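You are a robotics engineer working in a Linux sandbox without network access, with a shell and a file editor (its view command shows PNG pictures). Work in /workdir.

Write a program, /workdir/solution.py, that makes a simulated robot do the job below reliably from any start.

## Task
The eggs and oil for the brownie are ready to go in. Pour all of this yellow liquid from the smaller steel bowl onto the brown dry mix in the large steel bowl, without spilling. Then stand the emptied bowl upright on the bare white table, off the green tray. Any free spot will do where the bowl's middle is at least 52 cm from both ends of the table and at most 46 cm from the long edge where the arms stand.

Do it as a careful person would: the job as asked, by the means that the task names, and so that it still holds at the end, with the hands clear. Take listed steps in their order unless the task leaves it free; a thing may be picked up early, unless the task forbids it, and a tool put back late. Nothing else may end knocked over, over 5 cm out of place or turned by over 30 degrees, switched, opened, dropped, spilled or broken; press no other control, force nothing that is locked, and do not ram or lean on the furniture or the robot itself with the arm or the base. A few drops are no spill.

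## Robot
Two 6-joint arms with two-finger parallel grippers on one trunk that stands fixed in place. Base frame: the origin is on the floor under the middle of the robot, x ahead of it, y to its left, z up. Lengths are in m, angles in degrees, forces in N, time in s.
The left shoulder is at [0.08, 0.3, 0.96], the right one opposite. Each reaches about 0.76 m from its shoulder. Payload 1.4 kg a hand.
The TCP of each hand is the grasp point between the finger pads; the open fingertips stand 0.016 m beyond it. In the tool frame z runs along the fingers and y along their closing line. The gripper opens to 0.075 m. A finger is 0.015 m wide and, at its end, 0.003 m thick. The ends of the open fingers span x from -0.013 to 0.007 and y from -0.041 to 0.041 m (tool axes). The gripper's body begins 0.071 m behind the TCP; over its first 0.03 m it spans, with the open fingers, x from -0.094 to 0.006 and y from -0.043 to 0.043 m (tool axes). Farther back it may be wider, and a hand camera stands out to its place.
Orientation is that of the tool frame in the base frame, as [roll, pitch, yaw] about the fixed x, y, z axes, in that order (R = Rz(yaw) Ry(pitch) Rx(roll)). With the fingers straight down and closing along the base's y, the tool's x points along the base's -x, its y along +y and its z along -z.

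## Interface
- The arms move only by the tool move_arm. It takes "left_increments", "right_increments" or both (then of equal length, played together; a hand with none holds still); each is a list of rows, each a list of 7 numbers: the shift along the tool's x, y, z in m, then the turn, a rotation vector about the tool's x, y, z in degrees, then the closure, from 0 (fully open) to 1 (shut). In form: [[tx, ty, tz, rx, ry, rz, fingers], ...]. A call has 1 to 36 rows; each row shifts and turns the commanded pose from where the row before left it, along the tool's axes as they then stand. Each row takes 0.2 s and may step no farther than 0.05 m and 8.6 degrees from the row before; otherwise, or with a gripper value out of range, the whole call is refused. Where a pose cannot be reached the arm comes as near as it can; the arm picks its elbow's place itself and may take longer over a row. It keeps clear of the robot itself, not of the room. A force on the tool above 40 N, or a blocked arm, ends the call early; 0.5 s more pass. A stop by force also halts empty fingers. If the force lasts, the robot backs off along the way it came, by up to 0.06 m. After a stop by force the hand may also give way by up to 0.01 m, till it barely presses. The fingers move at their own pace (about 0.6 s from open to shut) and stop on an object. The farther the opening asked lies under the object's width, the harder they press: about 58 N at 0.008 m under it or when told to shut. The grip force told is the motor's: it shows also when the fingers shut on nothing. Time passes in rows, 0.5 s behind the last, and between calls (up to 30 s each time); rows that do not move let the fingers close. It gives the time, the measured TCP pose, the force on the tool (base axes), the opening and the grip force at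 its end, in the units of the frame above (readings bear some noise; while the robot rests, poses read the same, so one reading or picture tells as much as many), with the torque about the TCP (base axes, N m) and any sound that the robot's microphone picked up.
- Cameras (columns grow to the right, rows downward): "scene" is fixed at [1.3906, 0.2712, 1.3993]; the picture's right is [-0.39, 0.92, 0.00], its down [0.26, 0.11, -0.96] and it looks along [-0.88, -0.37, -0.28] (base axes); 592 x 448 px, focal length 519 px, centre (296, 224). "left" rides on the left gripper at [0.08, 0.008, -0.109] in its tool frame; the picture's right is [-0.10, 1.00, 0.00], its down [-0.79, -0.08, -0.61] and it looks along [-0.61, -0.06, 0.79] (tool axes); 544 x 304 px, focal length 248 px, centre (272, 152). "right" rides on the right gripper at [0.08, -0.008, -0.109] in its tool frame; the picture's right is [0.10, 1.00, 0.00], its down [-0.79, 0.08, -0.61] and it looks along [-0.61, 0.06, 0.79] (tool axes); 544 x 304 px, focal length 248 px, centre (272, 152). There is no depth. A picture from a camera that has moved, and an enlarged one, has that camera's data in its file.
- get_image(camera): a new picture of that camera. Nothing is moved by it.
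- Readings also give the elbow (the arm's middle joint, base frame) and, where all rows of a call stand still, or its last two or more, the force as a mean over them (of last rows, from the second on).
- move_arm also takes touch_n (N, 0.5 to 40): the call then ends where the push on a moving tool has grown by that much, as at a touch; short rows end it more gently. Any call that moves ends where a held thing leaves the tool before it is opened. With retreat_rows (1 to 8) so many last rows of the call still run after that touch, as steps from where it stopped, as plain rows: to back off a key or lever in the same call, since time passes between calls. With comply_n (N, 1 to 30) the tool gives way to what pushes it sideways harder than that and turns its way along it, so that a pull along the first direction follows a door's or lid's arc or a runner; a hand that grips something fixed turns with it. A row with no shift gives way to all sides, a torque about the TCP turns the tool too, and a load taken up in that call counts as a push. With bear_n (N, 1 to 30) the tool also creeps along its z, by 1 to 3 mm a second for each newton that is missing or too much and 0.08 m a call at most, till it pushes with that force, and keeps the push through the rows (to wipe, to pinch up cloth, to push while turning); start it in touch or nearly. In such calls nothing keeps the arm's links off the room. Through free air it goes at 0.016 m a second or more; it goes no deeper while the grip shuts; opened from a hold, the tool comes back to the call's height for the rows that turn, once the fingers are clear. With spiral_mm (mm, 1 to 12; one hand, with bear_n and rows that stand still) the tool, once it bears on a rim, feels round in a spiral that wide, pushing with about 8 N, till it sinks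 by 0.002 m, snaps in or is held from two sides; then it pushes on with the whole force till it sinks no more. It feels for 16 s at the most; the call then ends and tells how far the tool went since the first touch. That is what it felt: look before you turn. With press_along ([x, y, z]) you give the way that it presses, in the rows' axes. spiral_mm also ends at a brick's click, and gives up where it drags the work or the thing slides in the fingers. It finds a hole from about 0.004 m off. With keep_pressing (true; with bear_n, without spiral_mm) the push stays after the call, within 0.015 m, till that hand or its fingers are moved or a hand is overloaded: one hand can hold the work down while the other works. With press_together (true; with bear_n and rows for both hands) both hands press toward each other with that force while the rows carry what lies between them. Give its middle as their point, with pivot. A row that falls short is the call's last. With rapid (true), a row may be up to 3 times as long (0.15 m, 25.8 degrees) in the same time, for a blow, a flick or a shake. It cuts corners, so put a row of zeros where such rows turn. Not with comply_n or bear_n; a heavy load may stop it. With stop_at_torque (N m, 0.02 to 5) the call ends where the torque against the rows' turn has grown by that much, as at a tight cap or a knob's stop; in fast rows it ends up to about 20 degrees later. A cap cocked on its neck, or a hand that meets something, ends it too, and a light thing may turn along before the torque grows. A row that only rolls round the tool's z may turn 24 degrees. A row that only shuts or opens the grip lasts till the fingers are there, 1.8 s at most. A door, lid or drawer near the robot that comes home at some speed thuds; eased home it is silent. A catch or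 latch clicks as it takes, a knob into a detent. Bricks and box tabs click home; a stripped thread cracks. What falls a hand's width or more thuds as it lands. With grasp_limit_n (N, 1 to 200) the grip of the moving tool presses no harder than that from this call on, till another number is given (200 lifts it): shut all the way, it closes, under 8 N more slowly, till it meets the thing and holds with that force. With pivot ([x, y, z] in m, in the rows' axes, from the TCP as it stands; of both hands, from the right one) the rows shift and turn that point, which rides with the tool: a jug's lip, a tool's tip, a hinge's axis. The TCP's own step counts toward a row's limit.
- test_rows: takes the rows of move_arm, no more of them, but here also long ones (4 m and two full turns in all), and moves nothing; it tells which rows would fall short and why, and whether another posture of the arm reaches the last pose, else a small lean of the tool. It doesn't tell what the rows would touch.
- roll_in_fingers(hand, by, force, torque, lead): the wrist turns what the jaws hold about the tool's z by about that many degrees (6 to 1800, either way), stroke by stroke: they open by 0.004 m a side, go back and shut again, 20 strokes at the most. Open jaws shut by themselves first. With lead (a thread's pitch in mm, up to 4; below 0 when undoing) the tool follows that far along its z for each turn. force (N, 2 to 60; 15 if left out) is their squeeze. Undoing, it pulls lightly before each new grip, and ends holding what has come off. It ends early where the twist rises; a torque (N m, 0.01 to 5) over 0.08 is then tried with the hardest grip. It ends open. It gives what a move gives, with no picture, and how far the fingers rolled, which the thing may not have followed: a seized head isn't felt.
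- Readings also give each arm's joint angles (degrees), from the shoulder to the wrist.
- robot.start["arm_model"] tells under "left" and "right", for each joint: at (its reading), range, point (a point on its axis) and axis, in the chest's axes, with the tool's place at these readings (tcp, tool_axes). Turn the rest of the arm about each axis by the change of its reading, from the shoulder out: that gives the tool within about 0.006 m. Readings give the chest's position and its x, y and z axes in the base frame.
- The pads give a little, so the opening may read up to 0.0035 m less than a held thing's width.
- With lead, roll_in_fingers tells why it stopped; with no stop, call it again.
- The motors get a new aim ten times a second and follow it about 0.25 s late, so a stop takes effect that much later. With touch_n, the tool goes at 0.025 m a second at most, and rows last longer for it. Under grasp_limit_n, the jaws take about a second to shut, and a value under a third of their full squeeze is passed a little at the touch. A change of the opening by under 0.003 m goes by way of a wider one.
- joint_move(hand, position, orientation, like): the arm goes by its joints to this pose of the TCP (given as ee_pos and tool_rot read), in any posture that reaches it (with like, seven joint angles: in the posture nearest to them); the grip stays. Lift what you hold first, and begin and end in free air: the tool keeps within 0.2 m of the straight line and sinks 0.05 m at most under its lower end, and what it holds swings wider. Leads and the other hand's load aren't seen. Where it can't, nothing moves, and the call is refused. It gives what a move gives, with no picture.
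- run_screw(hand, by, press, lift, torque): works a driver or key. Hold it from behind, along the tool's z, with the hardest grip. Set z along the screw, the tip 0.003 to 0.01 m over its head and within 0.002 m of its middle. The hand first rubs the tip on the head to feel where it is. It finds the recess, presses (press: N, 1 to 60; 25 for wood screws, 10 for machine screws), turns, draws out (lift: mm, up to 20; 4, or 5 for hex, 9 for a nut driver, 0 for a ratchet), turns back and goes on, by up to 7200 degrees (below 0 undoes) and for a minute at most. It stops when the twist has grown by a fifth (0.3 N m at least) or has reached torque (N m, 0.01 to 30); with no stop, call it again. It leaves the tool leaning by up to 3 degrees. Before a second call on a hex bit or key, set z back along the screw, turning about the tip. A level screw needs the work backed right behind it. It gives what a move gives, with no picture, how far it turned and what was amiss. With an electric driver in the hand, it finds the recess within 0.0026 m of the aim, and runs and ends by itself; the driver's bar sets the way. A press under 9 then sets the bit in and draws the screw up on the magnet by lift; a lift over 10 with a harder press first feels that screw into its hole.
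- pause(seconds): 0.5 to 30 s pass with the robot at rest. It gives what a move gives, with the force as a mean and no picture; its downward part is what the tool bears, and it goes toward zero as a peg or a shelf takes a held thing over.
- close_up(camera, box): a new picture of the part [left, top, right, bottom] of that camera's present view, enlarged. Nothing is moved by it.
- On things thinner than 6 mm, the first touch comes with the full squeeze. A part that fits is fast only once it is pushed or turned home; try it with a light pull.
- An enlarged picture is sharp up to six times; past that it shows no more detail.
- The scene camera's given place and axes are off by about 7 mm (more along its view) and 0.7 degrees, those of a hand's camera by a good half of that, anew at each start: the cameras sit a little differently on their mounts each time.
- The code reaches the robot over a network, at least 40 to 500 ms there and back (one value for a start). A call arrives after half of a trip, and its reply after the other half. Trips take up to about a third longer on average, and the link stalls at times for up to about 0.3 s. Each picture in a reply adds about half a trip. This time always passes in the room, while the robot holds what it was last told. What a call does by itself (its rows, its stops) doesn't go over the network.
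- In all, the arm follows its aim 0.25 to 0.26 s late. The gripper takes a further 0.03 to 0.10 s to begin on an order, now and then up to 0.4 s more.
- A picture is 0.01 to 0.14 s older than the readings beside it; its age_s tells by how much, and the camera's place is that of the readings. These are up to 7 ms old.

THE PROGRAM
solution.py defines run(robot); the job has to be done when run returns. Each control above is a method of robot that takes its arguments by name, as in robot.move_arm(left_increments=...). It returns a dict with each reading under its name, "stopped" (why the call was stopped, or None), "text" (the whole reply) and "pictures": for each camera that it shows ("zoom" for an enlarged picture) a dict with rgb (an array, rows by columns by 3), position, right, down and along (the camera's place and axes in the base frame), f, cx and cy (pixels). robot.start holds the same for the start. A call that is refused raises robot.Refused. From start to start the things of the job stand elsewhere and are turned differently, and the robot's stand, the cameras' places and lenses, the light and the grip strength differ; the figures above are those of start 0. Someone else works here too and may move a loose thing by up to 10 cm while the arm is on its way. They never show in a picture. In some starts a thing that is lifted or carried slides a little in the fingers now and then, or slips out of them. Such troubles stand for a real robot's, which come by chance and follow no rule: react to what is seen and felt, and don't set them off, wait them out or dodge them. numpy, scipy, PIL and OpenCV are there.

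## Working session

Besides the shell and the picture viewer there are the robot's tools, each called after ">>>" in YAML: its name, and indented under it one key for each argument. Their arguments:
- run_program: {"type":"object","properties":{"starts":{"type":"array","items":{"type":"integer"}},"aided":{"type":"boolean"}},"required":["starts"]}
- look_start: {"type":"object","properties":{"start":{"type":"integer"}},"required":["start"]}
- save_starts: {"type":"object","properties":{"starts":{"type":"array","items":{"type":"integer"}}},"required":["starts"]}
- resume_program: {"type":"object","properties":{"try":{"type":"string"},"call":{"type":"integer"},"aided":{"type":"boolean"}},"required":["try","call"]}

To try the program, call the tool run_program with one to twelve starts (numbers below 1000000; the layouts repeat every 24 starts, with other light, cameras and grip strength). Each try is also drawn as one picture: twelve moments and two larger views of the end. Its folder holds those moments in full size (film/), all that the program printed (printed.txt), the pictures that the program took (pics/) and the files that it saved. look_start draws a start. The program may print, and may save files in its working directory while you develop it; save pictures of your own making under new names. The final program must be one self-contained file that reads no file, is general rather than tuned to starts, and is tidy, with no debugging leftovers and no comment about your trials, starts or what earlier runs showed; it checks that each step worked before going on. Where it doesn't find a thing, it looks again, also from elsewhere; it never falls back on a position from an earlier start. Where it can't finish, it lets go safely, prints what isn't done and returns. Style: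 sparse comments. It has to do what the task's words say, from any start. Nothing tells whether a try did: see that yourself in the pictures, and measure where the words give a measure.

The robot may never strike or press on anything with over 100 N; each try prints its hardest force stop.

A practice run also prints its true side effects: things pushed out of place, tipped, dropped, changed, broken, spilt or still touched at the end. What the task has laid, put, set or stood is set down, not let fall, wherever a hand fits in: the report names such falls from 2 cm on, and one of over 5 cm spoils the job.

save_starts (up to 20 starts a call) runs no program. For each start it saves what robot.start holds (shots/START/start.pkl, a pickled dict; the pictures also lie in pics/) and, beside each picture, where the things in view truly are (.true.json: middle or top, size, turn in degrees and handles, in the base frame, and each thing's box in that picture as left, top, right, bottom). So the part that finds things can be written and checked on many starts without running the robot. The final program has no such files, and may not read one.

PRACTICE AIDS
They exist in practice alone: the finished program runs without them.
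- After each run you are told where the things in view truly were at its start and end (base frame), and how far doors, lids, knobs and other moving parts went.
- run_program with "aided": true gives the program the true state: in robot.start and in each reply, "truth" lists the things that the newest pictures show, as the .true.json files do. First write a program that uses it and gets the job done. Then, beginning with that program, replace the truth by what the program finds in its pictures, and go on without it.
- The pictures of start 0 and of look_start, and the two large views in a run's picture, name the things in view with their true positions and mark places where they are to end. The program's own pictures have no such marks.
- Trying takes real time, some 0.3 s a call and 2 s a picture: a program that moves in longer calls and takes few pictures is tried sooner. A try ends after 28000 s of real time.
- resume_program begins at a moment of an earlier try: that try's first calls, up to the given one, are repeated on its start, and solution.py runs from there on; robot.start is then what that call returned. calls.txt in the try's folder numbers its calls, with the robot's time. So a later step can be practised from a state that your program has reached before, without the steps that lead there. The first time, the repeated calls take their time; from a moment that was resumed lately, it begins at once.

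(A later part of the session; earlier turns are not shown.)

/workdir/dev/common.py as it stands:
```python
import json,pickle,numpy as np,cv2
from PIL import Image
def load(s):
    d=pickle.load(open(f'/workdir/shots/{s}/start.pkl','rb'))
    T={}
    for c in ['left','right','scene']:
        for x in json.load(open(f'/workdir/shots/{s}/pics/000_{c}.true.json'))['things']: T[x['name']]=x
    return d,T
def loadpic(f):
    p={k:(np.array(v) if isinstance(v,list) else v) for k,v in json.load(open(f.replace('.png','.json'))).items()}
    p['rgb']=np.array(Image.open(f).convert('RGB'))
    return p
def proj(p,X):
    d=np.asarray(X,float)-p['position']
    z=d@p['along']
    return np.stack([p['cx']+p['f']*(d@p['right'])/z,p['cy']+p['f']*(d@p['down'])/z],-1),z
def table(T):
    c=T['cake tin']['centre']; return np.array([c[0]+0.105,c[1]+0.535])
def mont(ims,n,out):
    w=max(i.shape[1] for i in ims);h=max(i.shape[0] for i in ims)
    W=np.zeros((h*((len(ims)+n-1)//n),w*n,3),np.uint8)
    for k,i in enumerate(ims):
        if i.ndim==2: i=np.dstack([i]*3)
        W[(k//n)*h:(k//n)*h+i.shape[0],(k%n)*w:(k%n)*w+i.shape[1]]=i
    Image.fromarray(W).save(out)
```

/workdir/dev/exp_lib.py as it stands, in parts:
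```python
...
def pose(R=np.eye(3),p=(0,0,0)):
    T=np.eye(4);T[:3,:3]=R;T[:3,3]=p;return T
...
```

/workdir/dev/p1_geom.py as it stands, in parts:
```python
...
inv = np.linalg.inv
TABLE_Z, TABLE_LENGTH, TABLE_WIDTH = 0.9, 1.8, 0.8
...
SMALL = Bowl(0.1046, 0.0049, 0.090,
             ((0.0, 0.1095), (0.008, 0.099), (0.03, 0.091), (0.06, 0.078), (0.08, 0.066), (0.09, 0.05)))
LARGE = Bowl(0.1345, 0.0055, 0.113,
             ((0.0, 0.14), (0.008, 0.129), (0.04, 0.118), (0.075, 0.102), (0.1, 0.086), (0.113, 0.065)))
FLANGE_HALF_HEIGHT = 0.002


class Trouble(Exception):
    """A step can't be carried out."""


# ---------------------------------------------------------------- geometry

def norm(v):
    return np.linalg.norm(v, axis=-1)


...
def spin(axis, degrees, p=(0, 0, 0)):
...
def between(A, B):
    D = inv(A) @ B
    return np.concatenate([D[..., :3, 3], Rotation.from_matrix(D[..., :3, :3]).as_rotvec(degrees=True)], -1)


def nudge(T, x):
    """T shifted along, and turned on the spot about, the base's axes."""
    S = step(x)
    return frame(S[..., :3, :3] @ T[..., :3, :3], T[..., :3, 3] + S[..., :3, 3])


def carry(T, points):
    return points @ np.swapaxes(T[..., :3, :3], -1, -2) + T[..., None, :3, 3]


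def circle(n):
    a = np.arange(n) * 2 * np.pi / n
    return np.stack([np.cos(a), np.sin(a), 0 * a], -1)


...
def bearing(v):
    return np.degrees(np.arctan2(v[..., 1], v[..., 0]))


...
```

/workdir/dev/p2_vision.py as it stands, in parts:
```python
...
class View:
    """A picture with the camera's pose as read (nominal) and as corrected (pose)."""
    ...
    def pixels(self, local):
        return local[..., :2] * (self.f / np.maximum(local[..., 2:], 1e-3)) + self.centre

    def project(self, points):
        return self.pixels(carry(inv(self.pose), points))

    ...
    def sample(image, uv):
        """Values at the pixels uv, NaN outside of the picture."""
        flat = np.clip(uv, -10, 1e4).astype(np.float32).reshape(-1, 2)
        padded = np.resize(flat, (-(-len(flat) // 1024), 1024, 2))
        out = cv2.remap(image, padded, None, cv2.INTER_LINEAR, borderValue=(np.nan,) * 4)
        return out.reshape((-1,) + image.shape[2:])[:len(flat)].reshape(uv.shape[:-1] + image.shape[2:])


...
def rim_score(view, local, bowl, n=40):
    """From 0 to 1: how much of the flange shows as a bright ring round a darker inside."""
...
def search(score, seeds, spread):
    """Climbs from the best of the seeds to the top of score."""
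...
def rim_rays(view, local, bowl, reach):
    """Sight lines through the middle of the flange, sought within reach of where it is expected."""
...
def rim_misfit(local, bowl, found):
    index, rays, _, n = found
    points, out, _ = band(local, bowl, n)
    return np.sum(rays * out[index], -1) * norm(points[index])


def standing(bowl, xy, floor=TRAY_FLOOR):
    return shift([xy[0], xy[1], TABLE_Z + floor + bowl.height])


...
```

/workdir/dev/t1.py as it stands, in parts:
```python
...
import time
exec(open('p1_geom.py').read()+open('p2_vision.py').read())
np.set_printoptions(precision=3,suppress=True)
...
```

```bash
cd /workdir/dev; cat >> p2_vision.py <<'E'
def aim(view, bowls):
    """Turns a hand camera's pose till the rims of the given (bowl, pose) pairs match. Gives the score."""
    def score(x):
        to_camera = inv(nudge(view.nominal, x))
        prior = np.sum((x / HAND_DOUBT) ** 2, -1)
        return np.mean([rim_score(view, to_camera @ T, bowl) for bowl, T in bowls], 0) - 0.004 * prior

    seeds = np.random.default_rng(0).normal(size=(16000, 6)) * HAND_DOUBT * 1.2
    x, value = search(score, seeds, 0.25 * HAND_DOUBT)
    view.pose = nudge(view.nominal, x)
    return value


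def adjust(views, bowls):
    """Fits cameras, as (view, prior pose, doubt), and bowls, as (bowl, pose, doubt), to the rims seen.

    Corrects the views and gives the bowls' poses.
    """
    priors = np.array([item[1] for item in views + bowls])
    doubts = np.array([item[2] for item in views + bowls])
    x = np.zeros(doubts.shape)
    for k, (view, prior, doubt) in enumerate(views):
        d = between(prior, view.pose)
        x[k] = np.r_[prior[:3, :3] @ d[:3], prior[:3, :3] @ d[3:]] / doubt
    poses = nudge(priors, x * doubts)
    for reach in (0.006, 0.004, 0.0025):
        seen = []
        for i, (view, _, _) in enumerate(views):
            for j, (bowl, _, _) in enumerate(bowls, len(views)):
                local = inv(poses[i]) @ poses[j]
                if reach > 0.005 or rim_score(view, local, bowl) > 0.25:
                    seen.append((i, j, bowl, rim_rays(view, local, bowl, reach)))

        def misfit(flat):
            T = nudge(priors, flat.reshape(-1, 6) * doubts)
            parts = [found[2] * np.arctan(rim_misfit(inv(T[i]) @ T[j], bowl, found) / 0.001)
                     for i, j, bowl, found in seen]
            return np.concatenate(parts + [flat])

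        x = least_squares(misfit, x.ravel(), max_nfev=25).x.reshape(-1, 6)
        poses = nudge(priors, x * doubts)
    for (view, _, _), T in zip(views, poses):
        view.pose = T
    return list(poses[len(views):])


E
python3 - <<'E'
s=open('p1_geom.py').read()
s=s.replace("FLANGE_HALF_HEIGHT = 0.002\n","""FLANGE_HALF_HEIGHT = 0.002

# Doubts are standard deviations of a pose: three in metres, three in degrees.
SCENE_DOUBT = np.array([0.008] * 3 + [0.6] * 3)
HAND_DOUBT = np.array([0.008] * 3 + [3.0] * 3)
STANDING_DOUBT = np.array([0.03, 0.03, 0.0005, 0.1, 0.1, 0.01])
NO_DOUBT = np.array([0.0003] * 3 + [0.02] * 3)
""")
open('p1_geom.py','w').write(s)
E
cat > t2.py <<'E'
from common import *
import time,glob
exec(open('p1_geom.py').read()+open('p2_vision.py').read())
np.set_printoptions(precision=2,suppress=True,linewidth=200)
ims=[]
def dd(A,B): d=between(A,B);return np.r_[A[:3,:3]@d[:3]*1000,A[:3,:3]@d[3:]].round(1)
for f in sorted(glob.glob('../runs/006*/log.pkl')):
    log=pickle.load(open(f,'rb'));T={x['name']:x for x in log[0]['start']['truth']}
    B=[(b,standing(b,T[n+' mixing bowl']['centre'])) for b,n in((SMALL,'small'),(LARGE,'large'))]
    print(f)
    for e in log:
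        if e['kind']!='pic':continue
        v=View(e['pic']);t=time.time()
        if e['cam']=='zoom':
            H=HAND_DOUBT;HAND_DOUBT=SCENE_DOUBT;sc=aim(v,B);HAND_DOUBT=H
        else: sc=aim(v,B)
        adjust([(v,v.nominal,HAND_DOUBT*5)],[(b,P,NO_DOUBT) for b,P in B])
        res=[]
        im=v.rgb.astype('u1').copy()
        for b,P in B:
            loc=inv(v.pose)@P;fd=rim_rays(v,loc,b,.0025);r=rim_misfit(loc,b,fd)*1000;res+=[np.median(r),np.median(abs(r)),rim_score(v,loc,b)]
            for u in v.pixels(fd[1]): cv2.circle(im,tuple(u.round().astype(int)),0,(255,0,0),-1)
        print('  ',e['cam'][0],round(sc,2),dd(v.nominal,v.pose),'tcp',dd(e['meas'],v.pose@inv(v.nominal)@e['meas'])[:3] if 'meas' in e else '',np.array(res),round(time.time()-t,1))
        if e['cam']!='zoom': ims.append(im)
mont(ims,3,'/tmp/a.png')
E
python3 t2.py; grep -h -A2 viewpoint ../runs/006_start{3,7}/printed.txt
```

```text
../runs/006_start10/log.pkl
   z 0.87 [-10.5  -3.6  -5.6   0.1   0.1   0.1] tcp  [-0.1   0.3   0.74 -0.1   0.3   0.96] 0.9
   r 0.54 [-2.8  0.5 -3.9 -0.6  0.4 -0.5] tcp [-3.2 -1.  -4.8] [-0.1   0.3   0.78  0.1   0.5   0.26] 0.9
   r 0.78 [ 2.6  9.4 -5.2 -2.7 -0.9  0.1] tcp [ 4.6  3.5 -4.9] [ 0.3   0.3   0.76 -0.1   0.3   0.76] 0.8
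   l 0.76 [-12.2   3.3   0.1  -2.1  -0.7   0.3] tcp [-10.5  -1.1   1.4] [-0.1   0.3   0.82 -0.1   0.3   0.65] 0.9
../runs/006_start22/log.pkl
   z 0.78 [ 1.8  2.5 -4.4  0.   0.   0.1] tcp  [-0.1   0.5   0.59  0.3   0.3   0.91] 0.7
   r 0.55 [-6.3  2.7 -1.9  2.5 -2.2 -2.3] tcp [-5.1 -1.4  3.3] [-0.1   0.3   0.76 -0.1   0.4   0.34] 0.7
   r 0.82 [ -4.5 -10.3  -4.7   3.3  -0.2  -1.6] tcp [-4.3 -4.7 -4.7] [-0.1   0.5   0.87 -0.1   0.3   0.72] 0.9
   l 0.74 [-18.3   3.4  11.2  -3.2  -4.    0.5] tcp [-10.1  -2.1  18.3] [-0.1   0.5   0.75 -0.1   0.3   0.75] 0.7
../runs/006_start3/log.pkl
   z 0.74 [-9.6 -9.9  2.5 -0.6 -0.7  0.2] tcp  [-0.5   0.9   0.55 -0.1   0.3   0.92] 0.8
   r 0.52 [-12.1  -1.    1.7  -2.2  -3.5  -0.8] tcp [-10.2  -4.3  10.1] [-0.1   0.5   0.75 -0.1   0.5   0.27] 0.9
   r 0.81 [-15.4  -2.5  -0.6   2.7   0.2   0.2] tcp [-15.9   3.6   0.4] [ 0.3   0.3   0.85 -0.1   0.3   0.75] 0.7
   l 0.75 [-7.4  0.3  0.9 -1.8 -0.6 -2.1] tcp [-7.6 -5.3  2.5] [-0.1   0.3   0.73 -0.1   0.1   0.72] 0.7
../runs/006_start33/log.pkl
   z 0.69 [-1.9 -7.1  2.   0.4  0.7 -0.2] tcp  [-0.1   0.3   0.56 -0.1   0.3   0.82] 0.7
   r 0.62 [-10.7  -3.   -9.9   1.1  -3.3  -0.7] tcp [-8.7 -3.9 -2.9] [-0.1   0.3   0.82 -0.5   0.6   0.42] 0.7
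   r 0.77 [-7.9  2.3  0.4  2.  -0.2 -0.3] tcp [-7.3  5.9  1.9] [-0.1   0.5   0.83 -0.1   0.5   0.69] 0.7
   l 0.77 [ 1.1 -2.6  2.3  2.8 -0.4 -0.2] tcp [1.8 2.8 0.3] [-0.1   0.3   0.66 -0.1   0.3   0.76] 0.5
../runs/006_start5/log.pkl
   z 0.86 [-8.9 -4.1 -2.   0.6  0.3 -0.3] tcp  [ 0.3   0.3   0.84 -0.1   0.5   0.8 ] 0.5
   r 0.57 [  5.3   8.7 -14.3   3.3   2.   -0.9] tcp [  3.7   9.1 -19.7] [-0.1   0.3   0.74 -0.1   0.5   0.35] 0.6
   r 0.84 [ 13.6   0.3 -15.3  -2.7   2.5  -0.9] tcp [  8.4  -6.4 -17.9] [ 0.3   0.3   0.91 -0.1   0.3   0.76] 0.6
   l 0.79 [ 8.9 -4.7 -8.7  2.6  1.  -1.3] tcp [  6.1  -0.4 -11.1] [ 0.3   0.5   0.69 -0.1   0.5   0.77] 0.7
../runs/006_start7/log.pkl
   z 0.91 [-6.3 -0.7 -5.2 -0.2  0.  -0.2] tcp  [-0.1   0.3   0.97 -0.1   0.3   0.81] 0.7
   r 0.61 [-10.8   9.9  -2.7   0.6  -0.9  -3.4] tcp [-10.7   2.9  -0.7] [-0.1   0.3   0.78 -0.1   0.7   0.43] 0.7
   r 0.84 [ -3.4 -11.3  -2.9   1.   -0.4  -2.5] tcp [ -0.1 -10.9  -1.6] [ 0.3   0.3   0.93 -0.1   0.3   0.72] 0.6
   l 0.73 [-3.8 -8.9  5.5  2.  -1.9 -1.2] tcp [-0.3 -6.4  7.6] [-0.1   0.1   0.7   0.3   0.3   0.67] 0.5
viewpoint right [ 0.028 -0.414  1.117] 2.834 [-67. -44. 113.  80.  27. -62.]
0.05994202187456673
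   r 8 t 13.4 e [1. 1. 3.] [-0.8 -0.5 -0.1] ld 0.0 F [-2. -1.  2.] w 0.0 40   
viewpoint right [ 0.238 -0.176  1.324] 4.211 [  68.  -25.  100.   74.  -50. -109.]
0.05994202187456673
   r 29 t 20.2 e [-1. -0. -3.] [-0.1  0.5  0.2] ld 0.0 F [ 2. -3. -1.] w 0.0 40   
viewpoint left [0.233 0.217 1.349] 4.229 [-64. -29.  96.  76.  48. 109.]
0.06510449283016187
   l 29 t 26.9 e [ 0. -0.  1.] [-0.8  0.1 -0.1] ld 0.0 F [ 1. -1.  4.] w 0.0 44   
--
viewpoint right [ 0.05  -0.18   1.163] 2.647 [ 43. -44. 106.  80. -13.  67.]
0.0648617902705478
   r 8 t 14.6 e [3. 2. 3.] [ 0.3 -0.3 -0. ] ld 0.0 F [-3.  3.  2.] w 0.0 40   
viewpoint right [ 0.281 -0.166  1.398] 4.353 [  61.   -8.   66.   80.  -36. -108.]
0.04878127111127882
   r 34 t 22.7 e [ 0. -0. -1.] [ 0.5  0.3 -0.3] ld 0.0 F [ 0. -2. -4.] w 0.0 41   
viewpoint left [0.222 0.273 1.312] 4.247 [-52. -38. 113.  66.  57. 109.]
0.05668892329897231
   l 27 t 29.4 e [-0.  2.  1.] [-0.4  0.2 -0. ] ld 0.0 F [ 0. -1.  2.] w 0.0 37   
```

View /tmp/a.png

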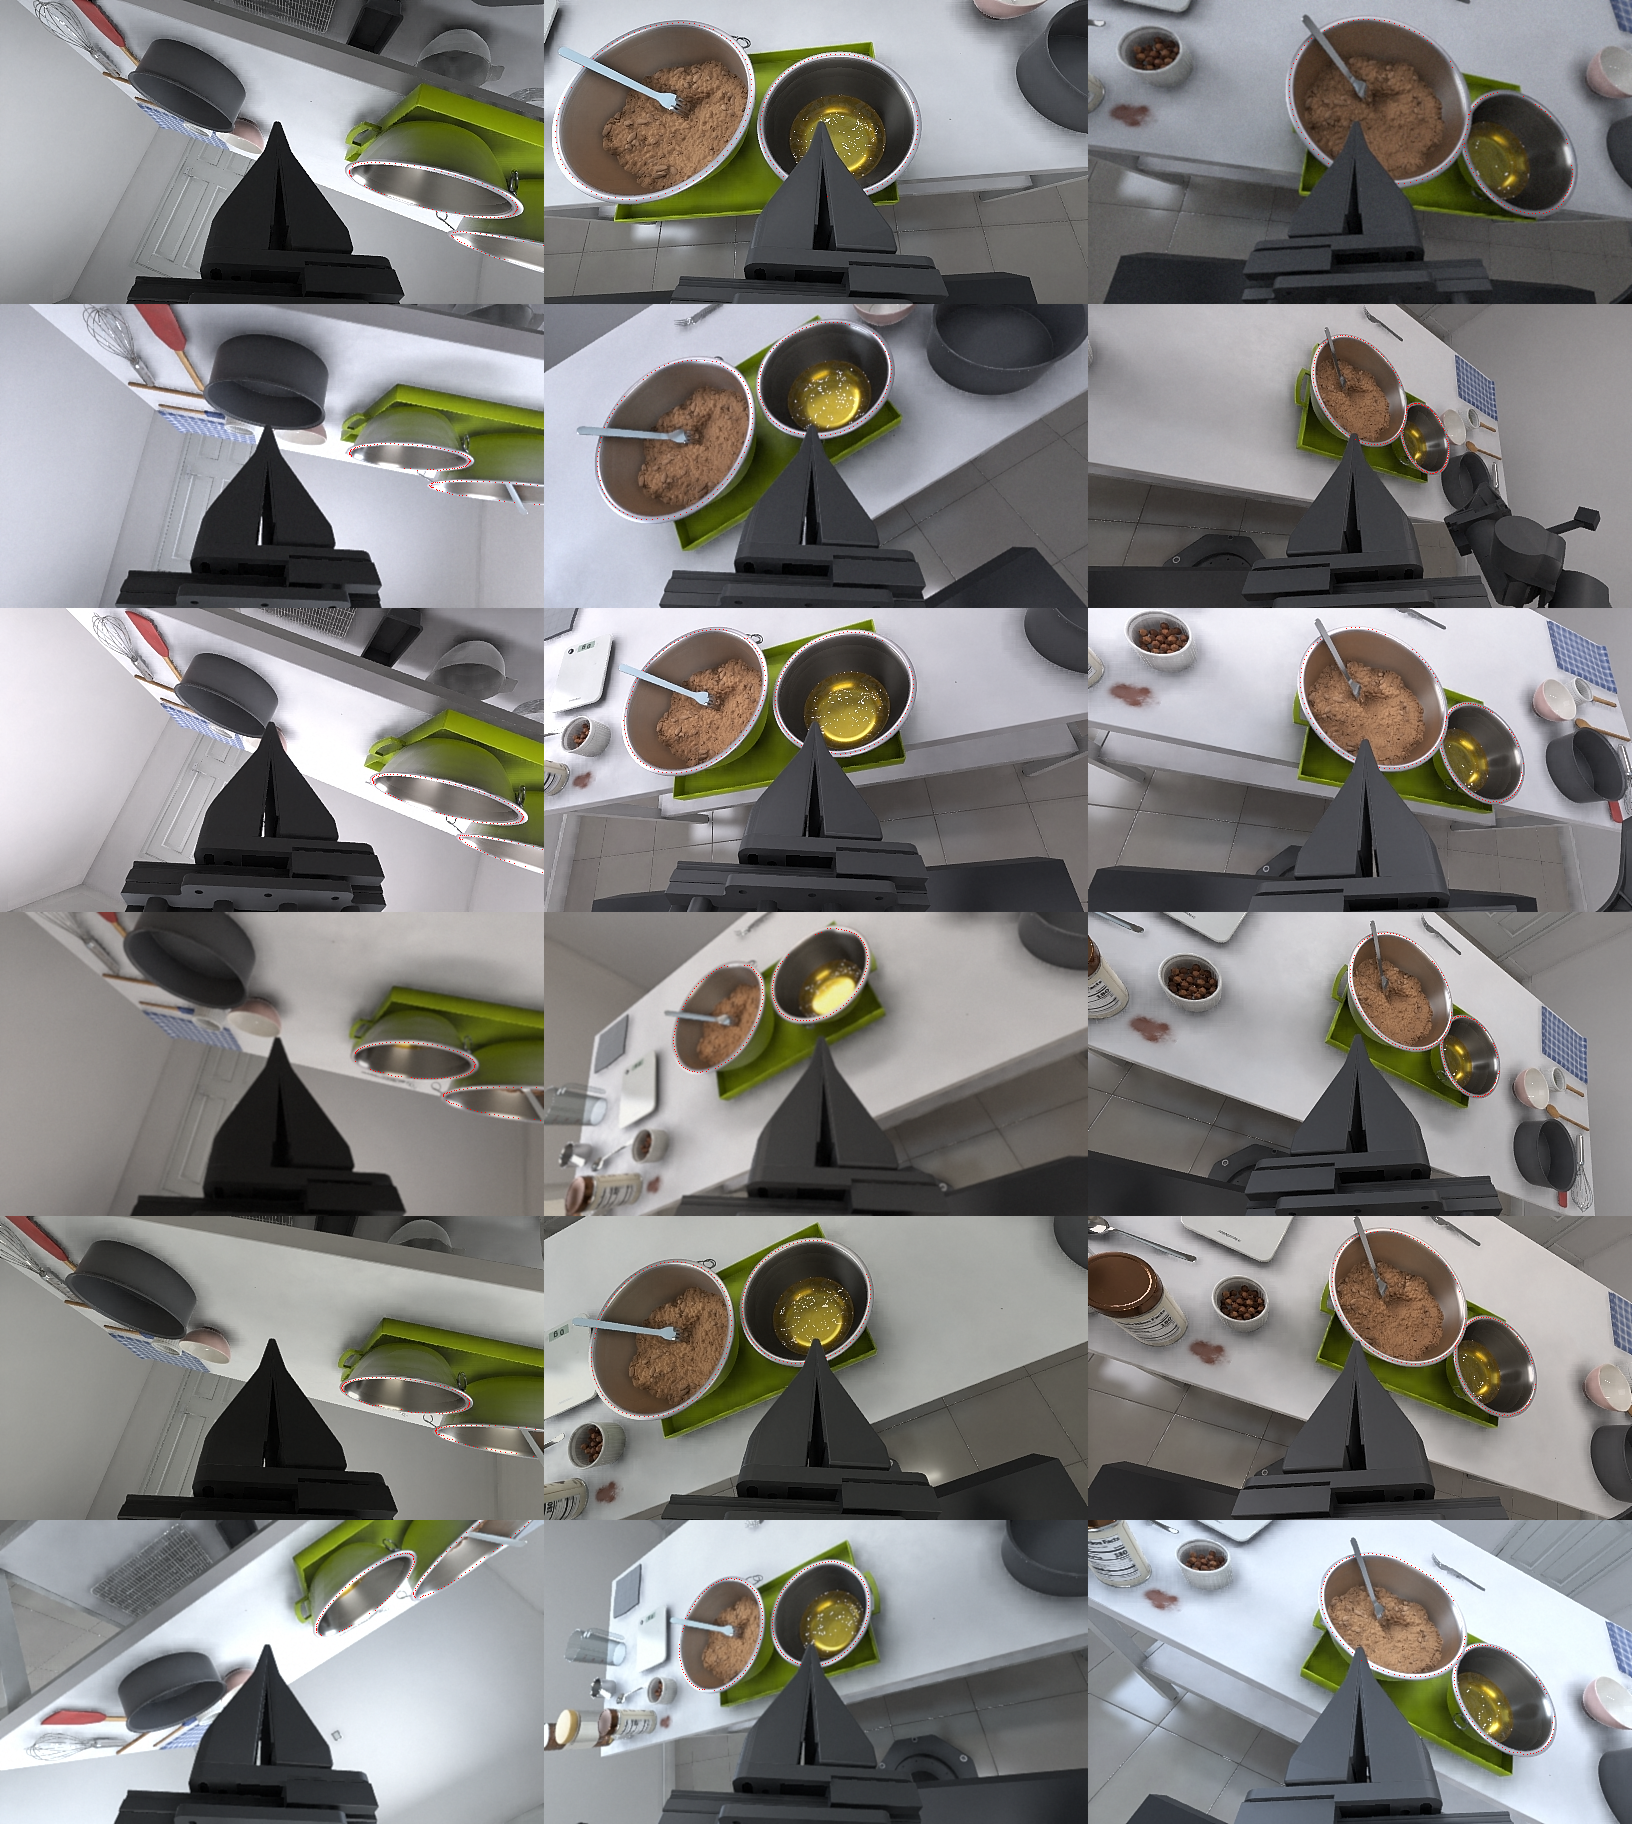

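```bash
cd /workdir/dev; cat > p3_table.py <<'E'
# ---------------------------------------------------------------- the table

CELL = 0.004
GRID = np.stack(np.meshgrid(np.arange(0.15, 1.25, CELL), np.arange(-1.3, 1.3, CELL), [TABLE_Z],
                            indexing="ij"), -1)[:, :, 0]


def on_grid(values, points):
    index = (points[..., :2] - GRID[0, 0, :2]) / CELL
    return ndimage.map_coordinates(values.astype(np.float32), index.reshape(-1, 2).T, order=1,
                                   mode="nearest").reshape(points.shape[:-1])


def distance_to(mask):
    return CELL * cv2.distanceTransform((~mask).astype(np.uint8), cv2.DIST_L2, cv2.DIST_MASK_PRECISE)


def is_green(rgb):
    r, g, b = np.moveaxis(rgb, -1, 0)
    return (g > 1.05 * r) & (g > 1.8 * b) & (g > 35)


def is_yellow(rgb):
    r, g, b = np.moveaxis(rgb, -1, 0)
    return (g > 0.62 * r) & (g < 1.08 * r) & (g > 1.9 * b) & (g > 50)


def is_brown(rgb):
    r, g, b = np.moveaxis(rgb, -1, 0)
    return (r > 1.2 * g) & (r > 1.4 * b)


def hidden_by(eye, points, bowl, T, margin=0.0):
    """Which of the points the bowl at T hides from the eye."""
    eye, points = carry(inv(T), eye[None])[0], carry(inv(T), points)
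    hidden = np.zeros(points.shape[:-1], bool)
    for depth in np.linspace(0, bowl.height, 7):
        u = (-depth - eye[2]) / (points[..., 2] - eye[2] + 1e-9)
        off = norm(eye[:2] + u[..., None] * (points[..., :2] - eye[:2]))
        hidden |= (u > 0) & (u < 1.001) & (off < np.interp(depth, *zip(*bowl.profile)) + margin)
    return hidden


class Sheet:
    """A view laid flat on the table's plane, with the cells that look like bare table or like the tray."""

    def __init__(self, view, large):
        self.eye = view.pose[:3, 3]
        uv = view.project(GRID)
        soft = cv2.GaussianBlur(view.rgb, (0, 0), 1.0)
        rgb = view.sample(soft, uv)
        self.seen = np.isfinite(rgb[..., 0])
        self.green = ndimage.binary_opening(is_green(rgb), np.ones((2, 2)))
        log = np.log(rgb + 10)
        self.light = log.mean(-1)
        hue = log - self.light[..., None]
        offset = GRID - large[:3, 3]
        around = (norm(offset) < 0.6) & (offset[..., 0] > -0.1) & (offset[..., 0] < 0.4) & (norm(hue) < 0.15)
        self.bare = self.white = np.zeros_like(self.seen)
        if around.sum() < 300:
            return
        level = np.percentile(self.light[around], 70)
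        tint = np.median(hue[around & (abs(self.light - level) < 0.1)], 0)
        picture = np.log(soft + 10).mean(-1)
        slope = view.sample(np.hypot(*np.gradient(picture)), uv)
        self.white = (norm(hue - tint) < 0.045) & (self.light > level - 0.4)
        self.bare = distance_to(distance_to(~(self.white & (slope < 0.022))) > 0.016) <= 0.016
        holes, _ = ndimage.label(~self.bare)
        self.bare |= np.bincount(holes.ravel())[holes] < 12


def find_border(sheet, origin, inward, offsets, span, turns):
    """The table's border as a line across inward: (length seen, a point on it, its inward direction)."""
    best = (0.0, None, None)
    for turn in turns:
        normal = spin(2, turn)[:3, :3] @ inward
        line = origin + offsets[:, None, None] * normal + span[:, None] * np.cross(Z, normal)
        sight = line - sheet.eye
        blur = np.maximum(0.005, 0.007 * (np.sum(sight * normal, -1) ** 2 + sight[..., 2] ** 2) / -sight[..., 2])
        reach = blur[..., None] * normal
        drop = on_grid(sheet.light, line + reach) - on_grid(sheet.light, line - reach)
        backed = on_grid(sheet.bare, line + 2 * reach) * on_grid(sheet.bare, line + 2 * reach + 0.015 * normal)
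        lengths = np.nan_to_num(backed * np.tanh(np.maximum(drop, 0) / 0.15)).sum(1) * (span[1] - span[0])
        k = lengths.argmax()
        if lengths[k] > best[0]:
            top = np.flatnonzero((lengths > 0.8 * lengths[k]) & (abs(offsets - offsets[k]) < 0.03))
            best = (lengths[k], origin + offsets[top].mean() * normal, normal)
    return best


E
cat > t3.py <<'E'
from common import *
import time,glob,os
exec(open('p1_geom.py').read()+open('p2_vision.py').read()+open('p3_table.py').read())
np.set_printoptions(precision=3,suppress=True,linewidth=200)
ims=[]
cache=pickle.load(open('c3.pkl','rb')) if os.path.exists('c3.pkl') else {}
for f in sorted(glob.glob('../runs/006*/log.pkl')):
    log=pickle.load(open(f,'rb'));T={x['name']:x for x in log[0]['start']['truth']};t=table(T)
    B=[(b,standing(b,T[n+' mixing bowl']['centre'])) for b,n in((SMALL,'small'),(LARGE,'large'))];L=B[1][1]
    print(f)
    for k,e in enumerate(log):
        if e['kind']!='pic':continue
        v=View(e['pic'])
        if (f,k) not in cache:
            if e['cam']=='zoom':
                H=HAND_DOUBT;HAND_DOUBT=SCENE_DOUBT;sc=aim(v,B);HAND_DOUBT=H
            else: sc=aim(v,B)
            adjust([(v,v.nominal,HAND_DOUBT*2)],[(b,P,NO_DOUBT) for b,P in B]);cache[f,k]=v.pose
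        if e['cam']=='zoom': v=View(log[0]['start']['pictures']['scene'])
        v.pose=cache[f,k];t0=time.time()
        sh=Sheet(v,L)
        a=find_border(sh,np.array([0,0,.9]),X,np.arange(.2,L[0,3]-.06,.002),np.arange(-.7,.7,.01),np.arange(-4,4.1,.5))
        o=[e['cam'][0],'edge %.2f'%a[0]]
        if a[0]: o+=[round((a[1][0]-t[0]+.26)*1000),round(bearing(a[2]),1)]
        for sg in(-1,1):
            b=find_border(sh,np.array([t[0]+.14,0,.9]),-sg*Y,np.arange(-1.2,-.6,.004),np.arange(-.38,.38,.01),[0])
            o+=['| end %.2f'%b[0]]
            if b[0]: o+=[round((b[1][1]-t[1]-sg*.9)*1000)]
        print('  ',*o,round(time.time()-t0,1))
        im=np.nan_to_num(v.sample(v.rgb,v.project(GRID)));im[sh.bare]*=[.7,.9,1];im[sh.green]=[0,200,0]
        ims.append(cv2.resize(im.astype('u1')[:,30:-30],None,fx=.75,fy=.75,interpolation=cv2.INTER_AREA))
pickle.dump(cache,open('c3.pkl','wb'))
mont(ims,4,'/tmp/a.png')
E
python3 t3.py
```

```text
../runs/006_start10/log.pkl
   z edge 0.39 6 1.0 | end 0.13 -44 | end 0.00 0.2
   r edge 0.29 7 -1.0 | end 0.06 -52 | end 0.00 0.2
   r edge 0.27 9 -0.5 | end 0.00 | end 0.00 0.2
   l edge 0.37 9 -0.5 | end 0.14 290 | end 0.00 0.2
../runs/006_start22/log.pkl
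   z edge 0.38 -4 -2.0 | end 0.07 240 | end 0.00 0.2
   r edge 0.26 9 -1.0 | end 0.23 -24 | end 0.00 0.2
   r edge 0.27 13 -1.0 | end 0.00 | end 0.00 0.2
   l edge 0.52 9 0.0 | end 0.26 318 | end 0.00 0.2
../runs/006_start3/log.pkl
   z edge 0.17 7 -0.5 | end 0.31 328 | end 0.00 0.2
   r edge 0.33 4 0.0 | end 0.10 -26 | end 0.00 0.2
   r edge 0.38 7 0.0 | end 0.00 | end 0.08 -236 0.2
   l edge 0.42 7 0.0 | end 0.25 326 | end 0.00 0.2
../runs/006_start33/log.pkl
   z edge 0.95 5 0.0 | end 0.23 336 | end 0.00 0.3
   r edge 0.01 260 -3.0 | end 0.20 -30 | end 0.00 0.4
   r edge 0.59 7 -0.5 | end 0.00 | end 0.12 -2 0.3
   l edge 0.53 8 0.0 | end 0.26 326 | end 0.00 0.4
../runs/006_start5/log.pkl
   z edge 0.35 33 -3.5 | end 0.09 286 | end 0.00 0.3
   r edge 0.49 11 -1.0 | end 0.07 -10 | end 0.00 0.2
   r edge 0.60 7 0.0 | end 0.00 | end 0.00 0.3
   l edge 0.73 9 -0.5 | end 0.27 316 | end 0.00 0.2
../runs/006_start7/log.pkl
   z edge 0.08 35 -3.5 | end 0.00 | end 0.23 -224 0.2
   r edge 0.08 3 -0.5 | end 0.15 -46 | end 0.00 0.2
   r edge 0.48 7 0.0 | end 0.00 | end 0.21 -234 0.2
   l edge 0.38 7 0.0 | end 0.00 | end 0.02 -265 0.2
```

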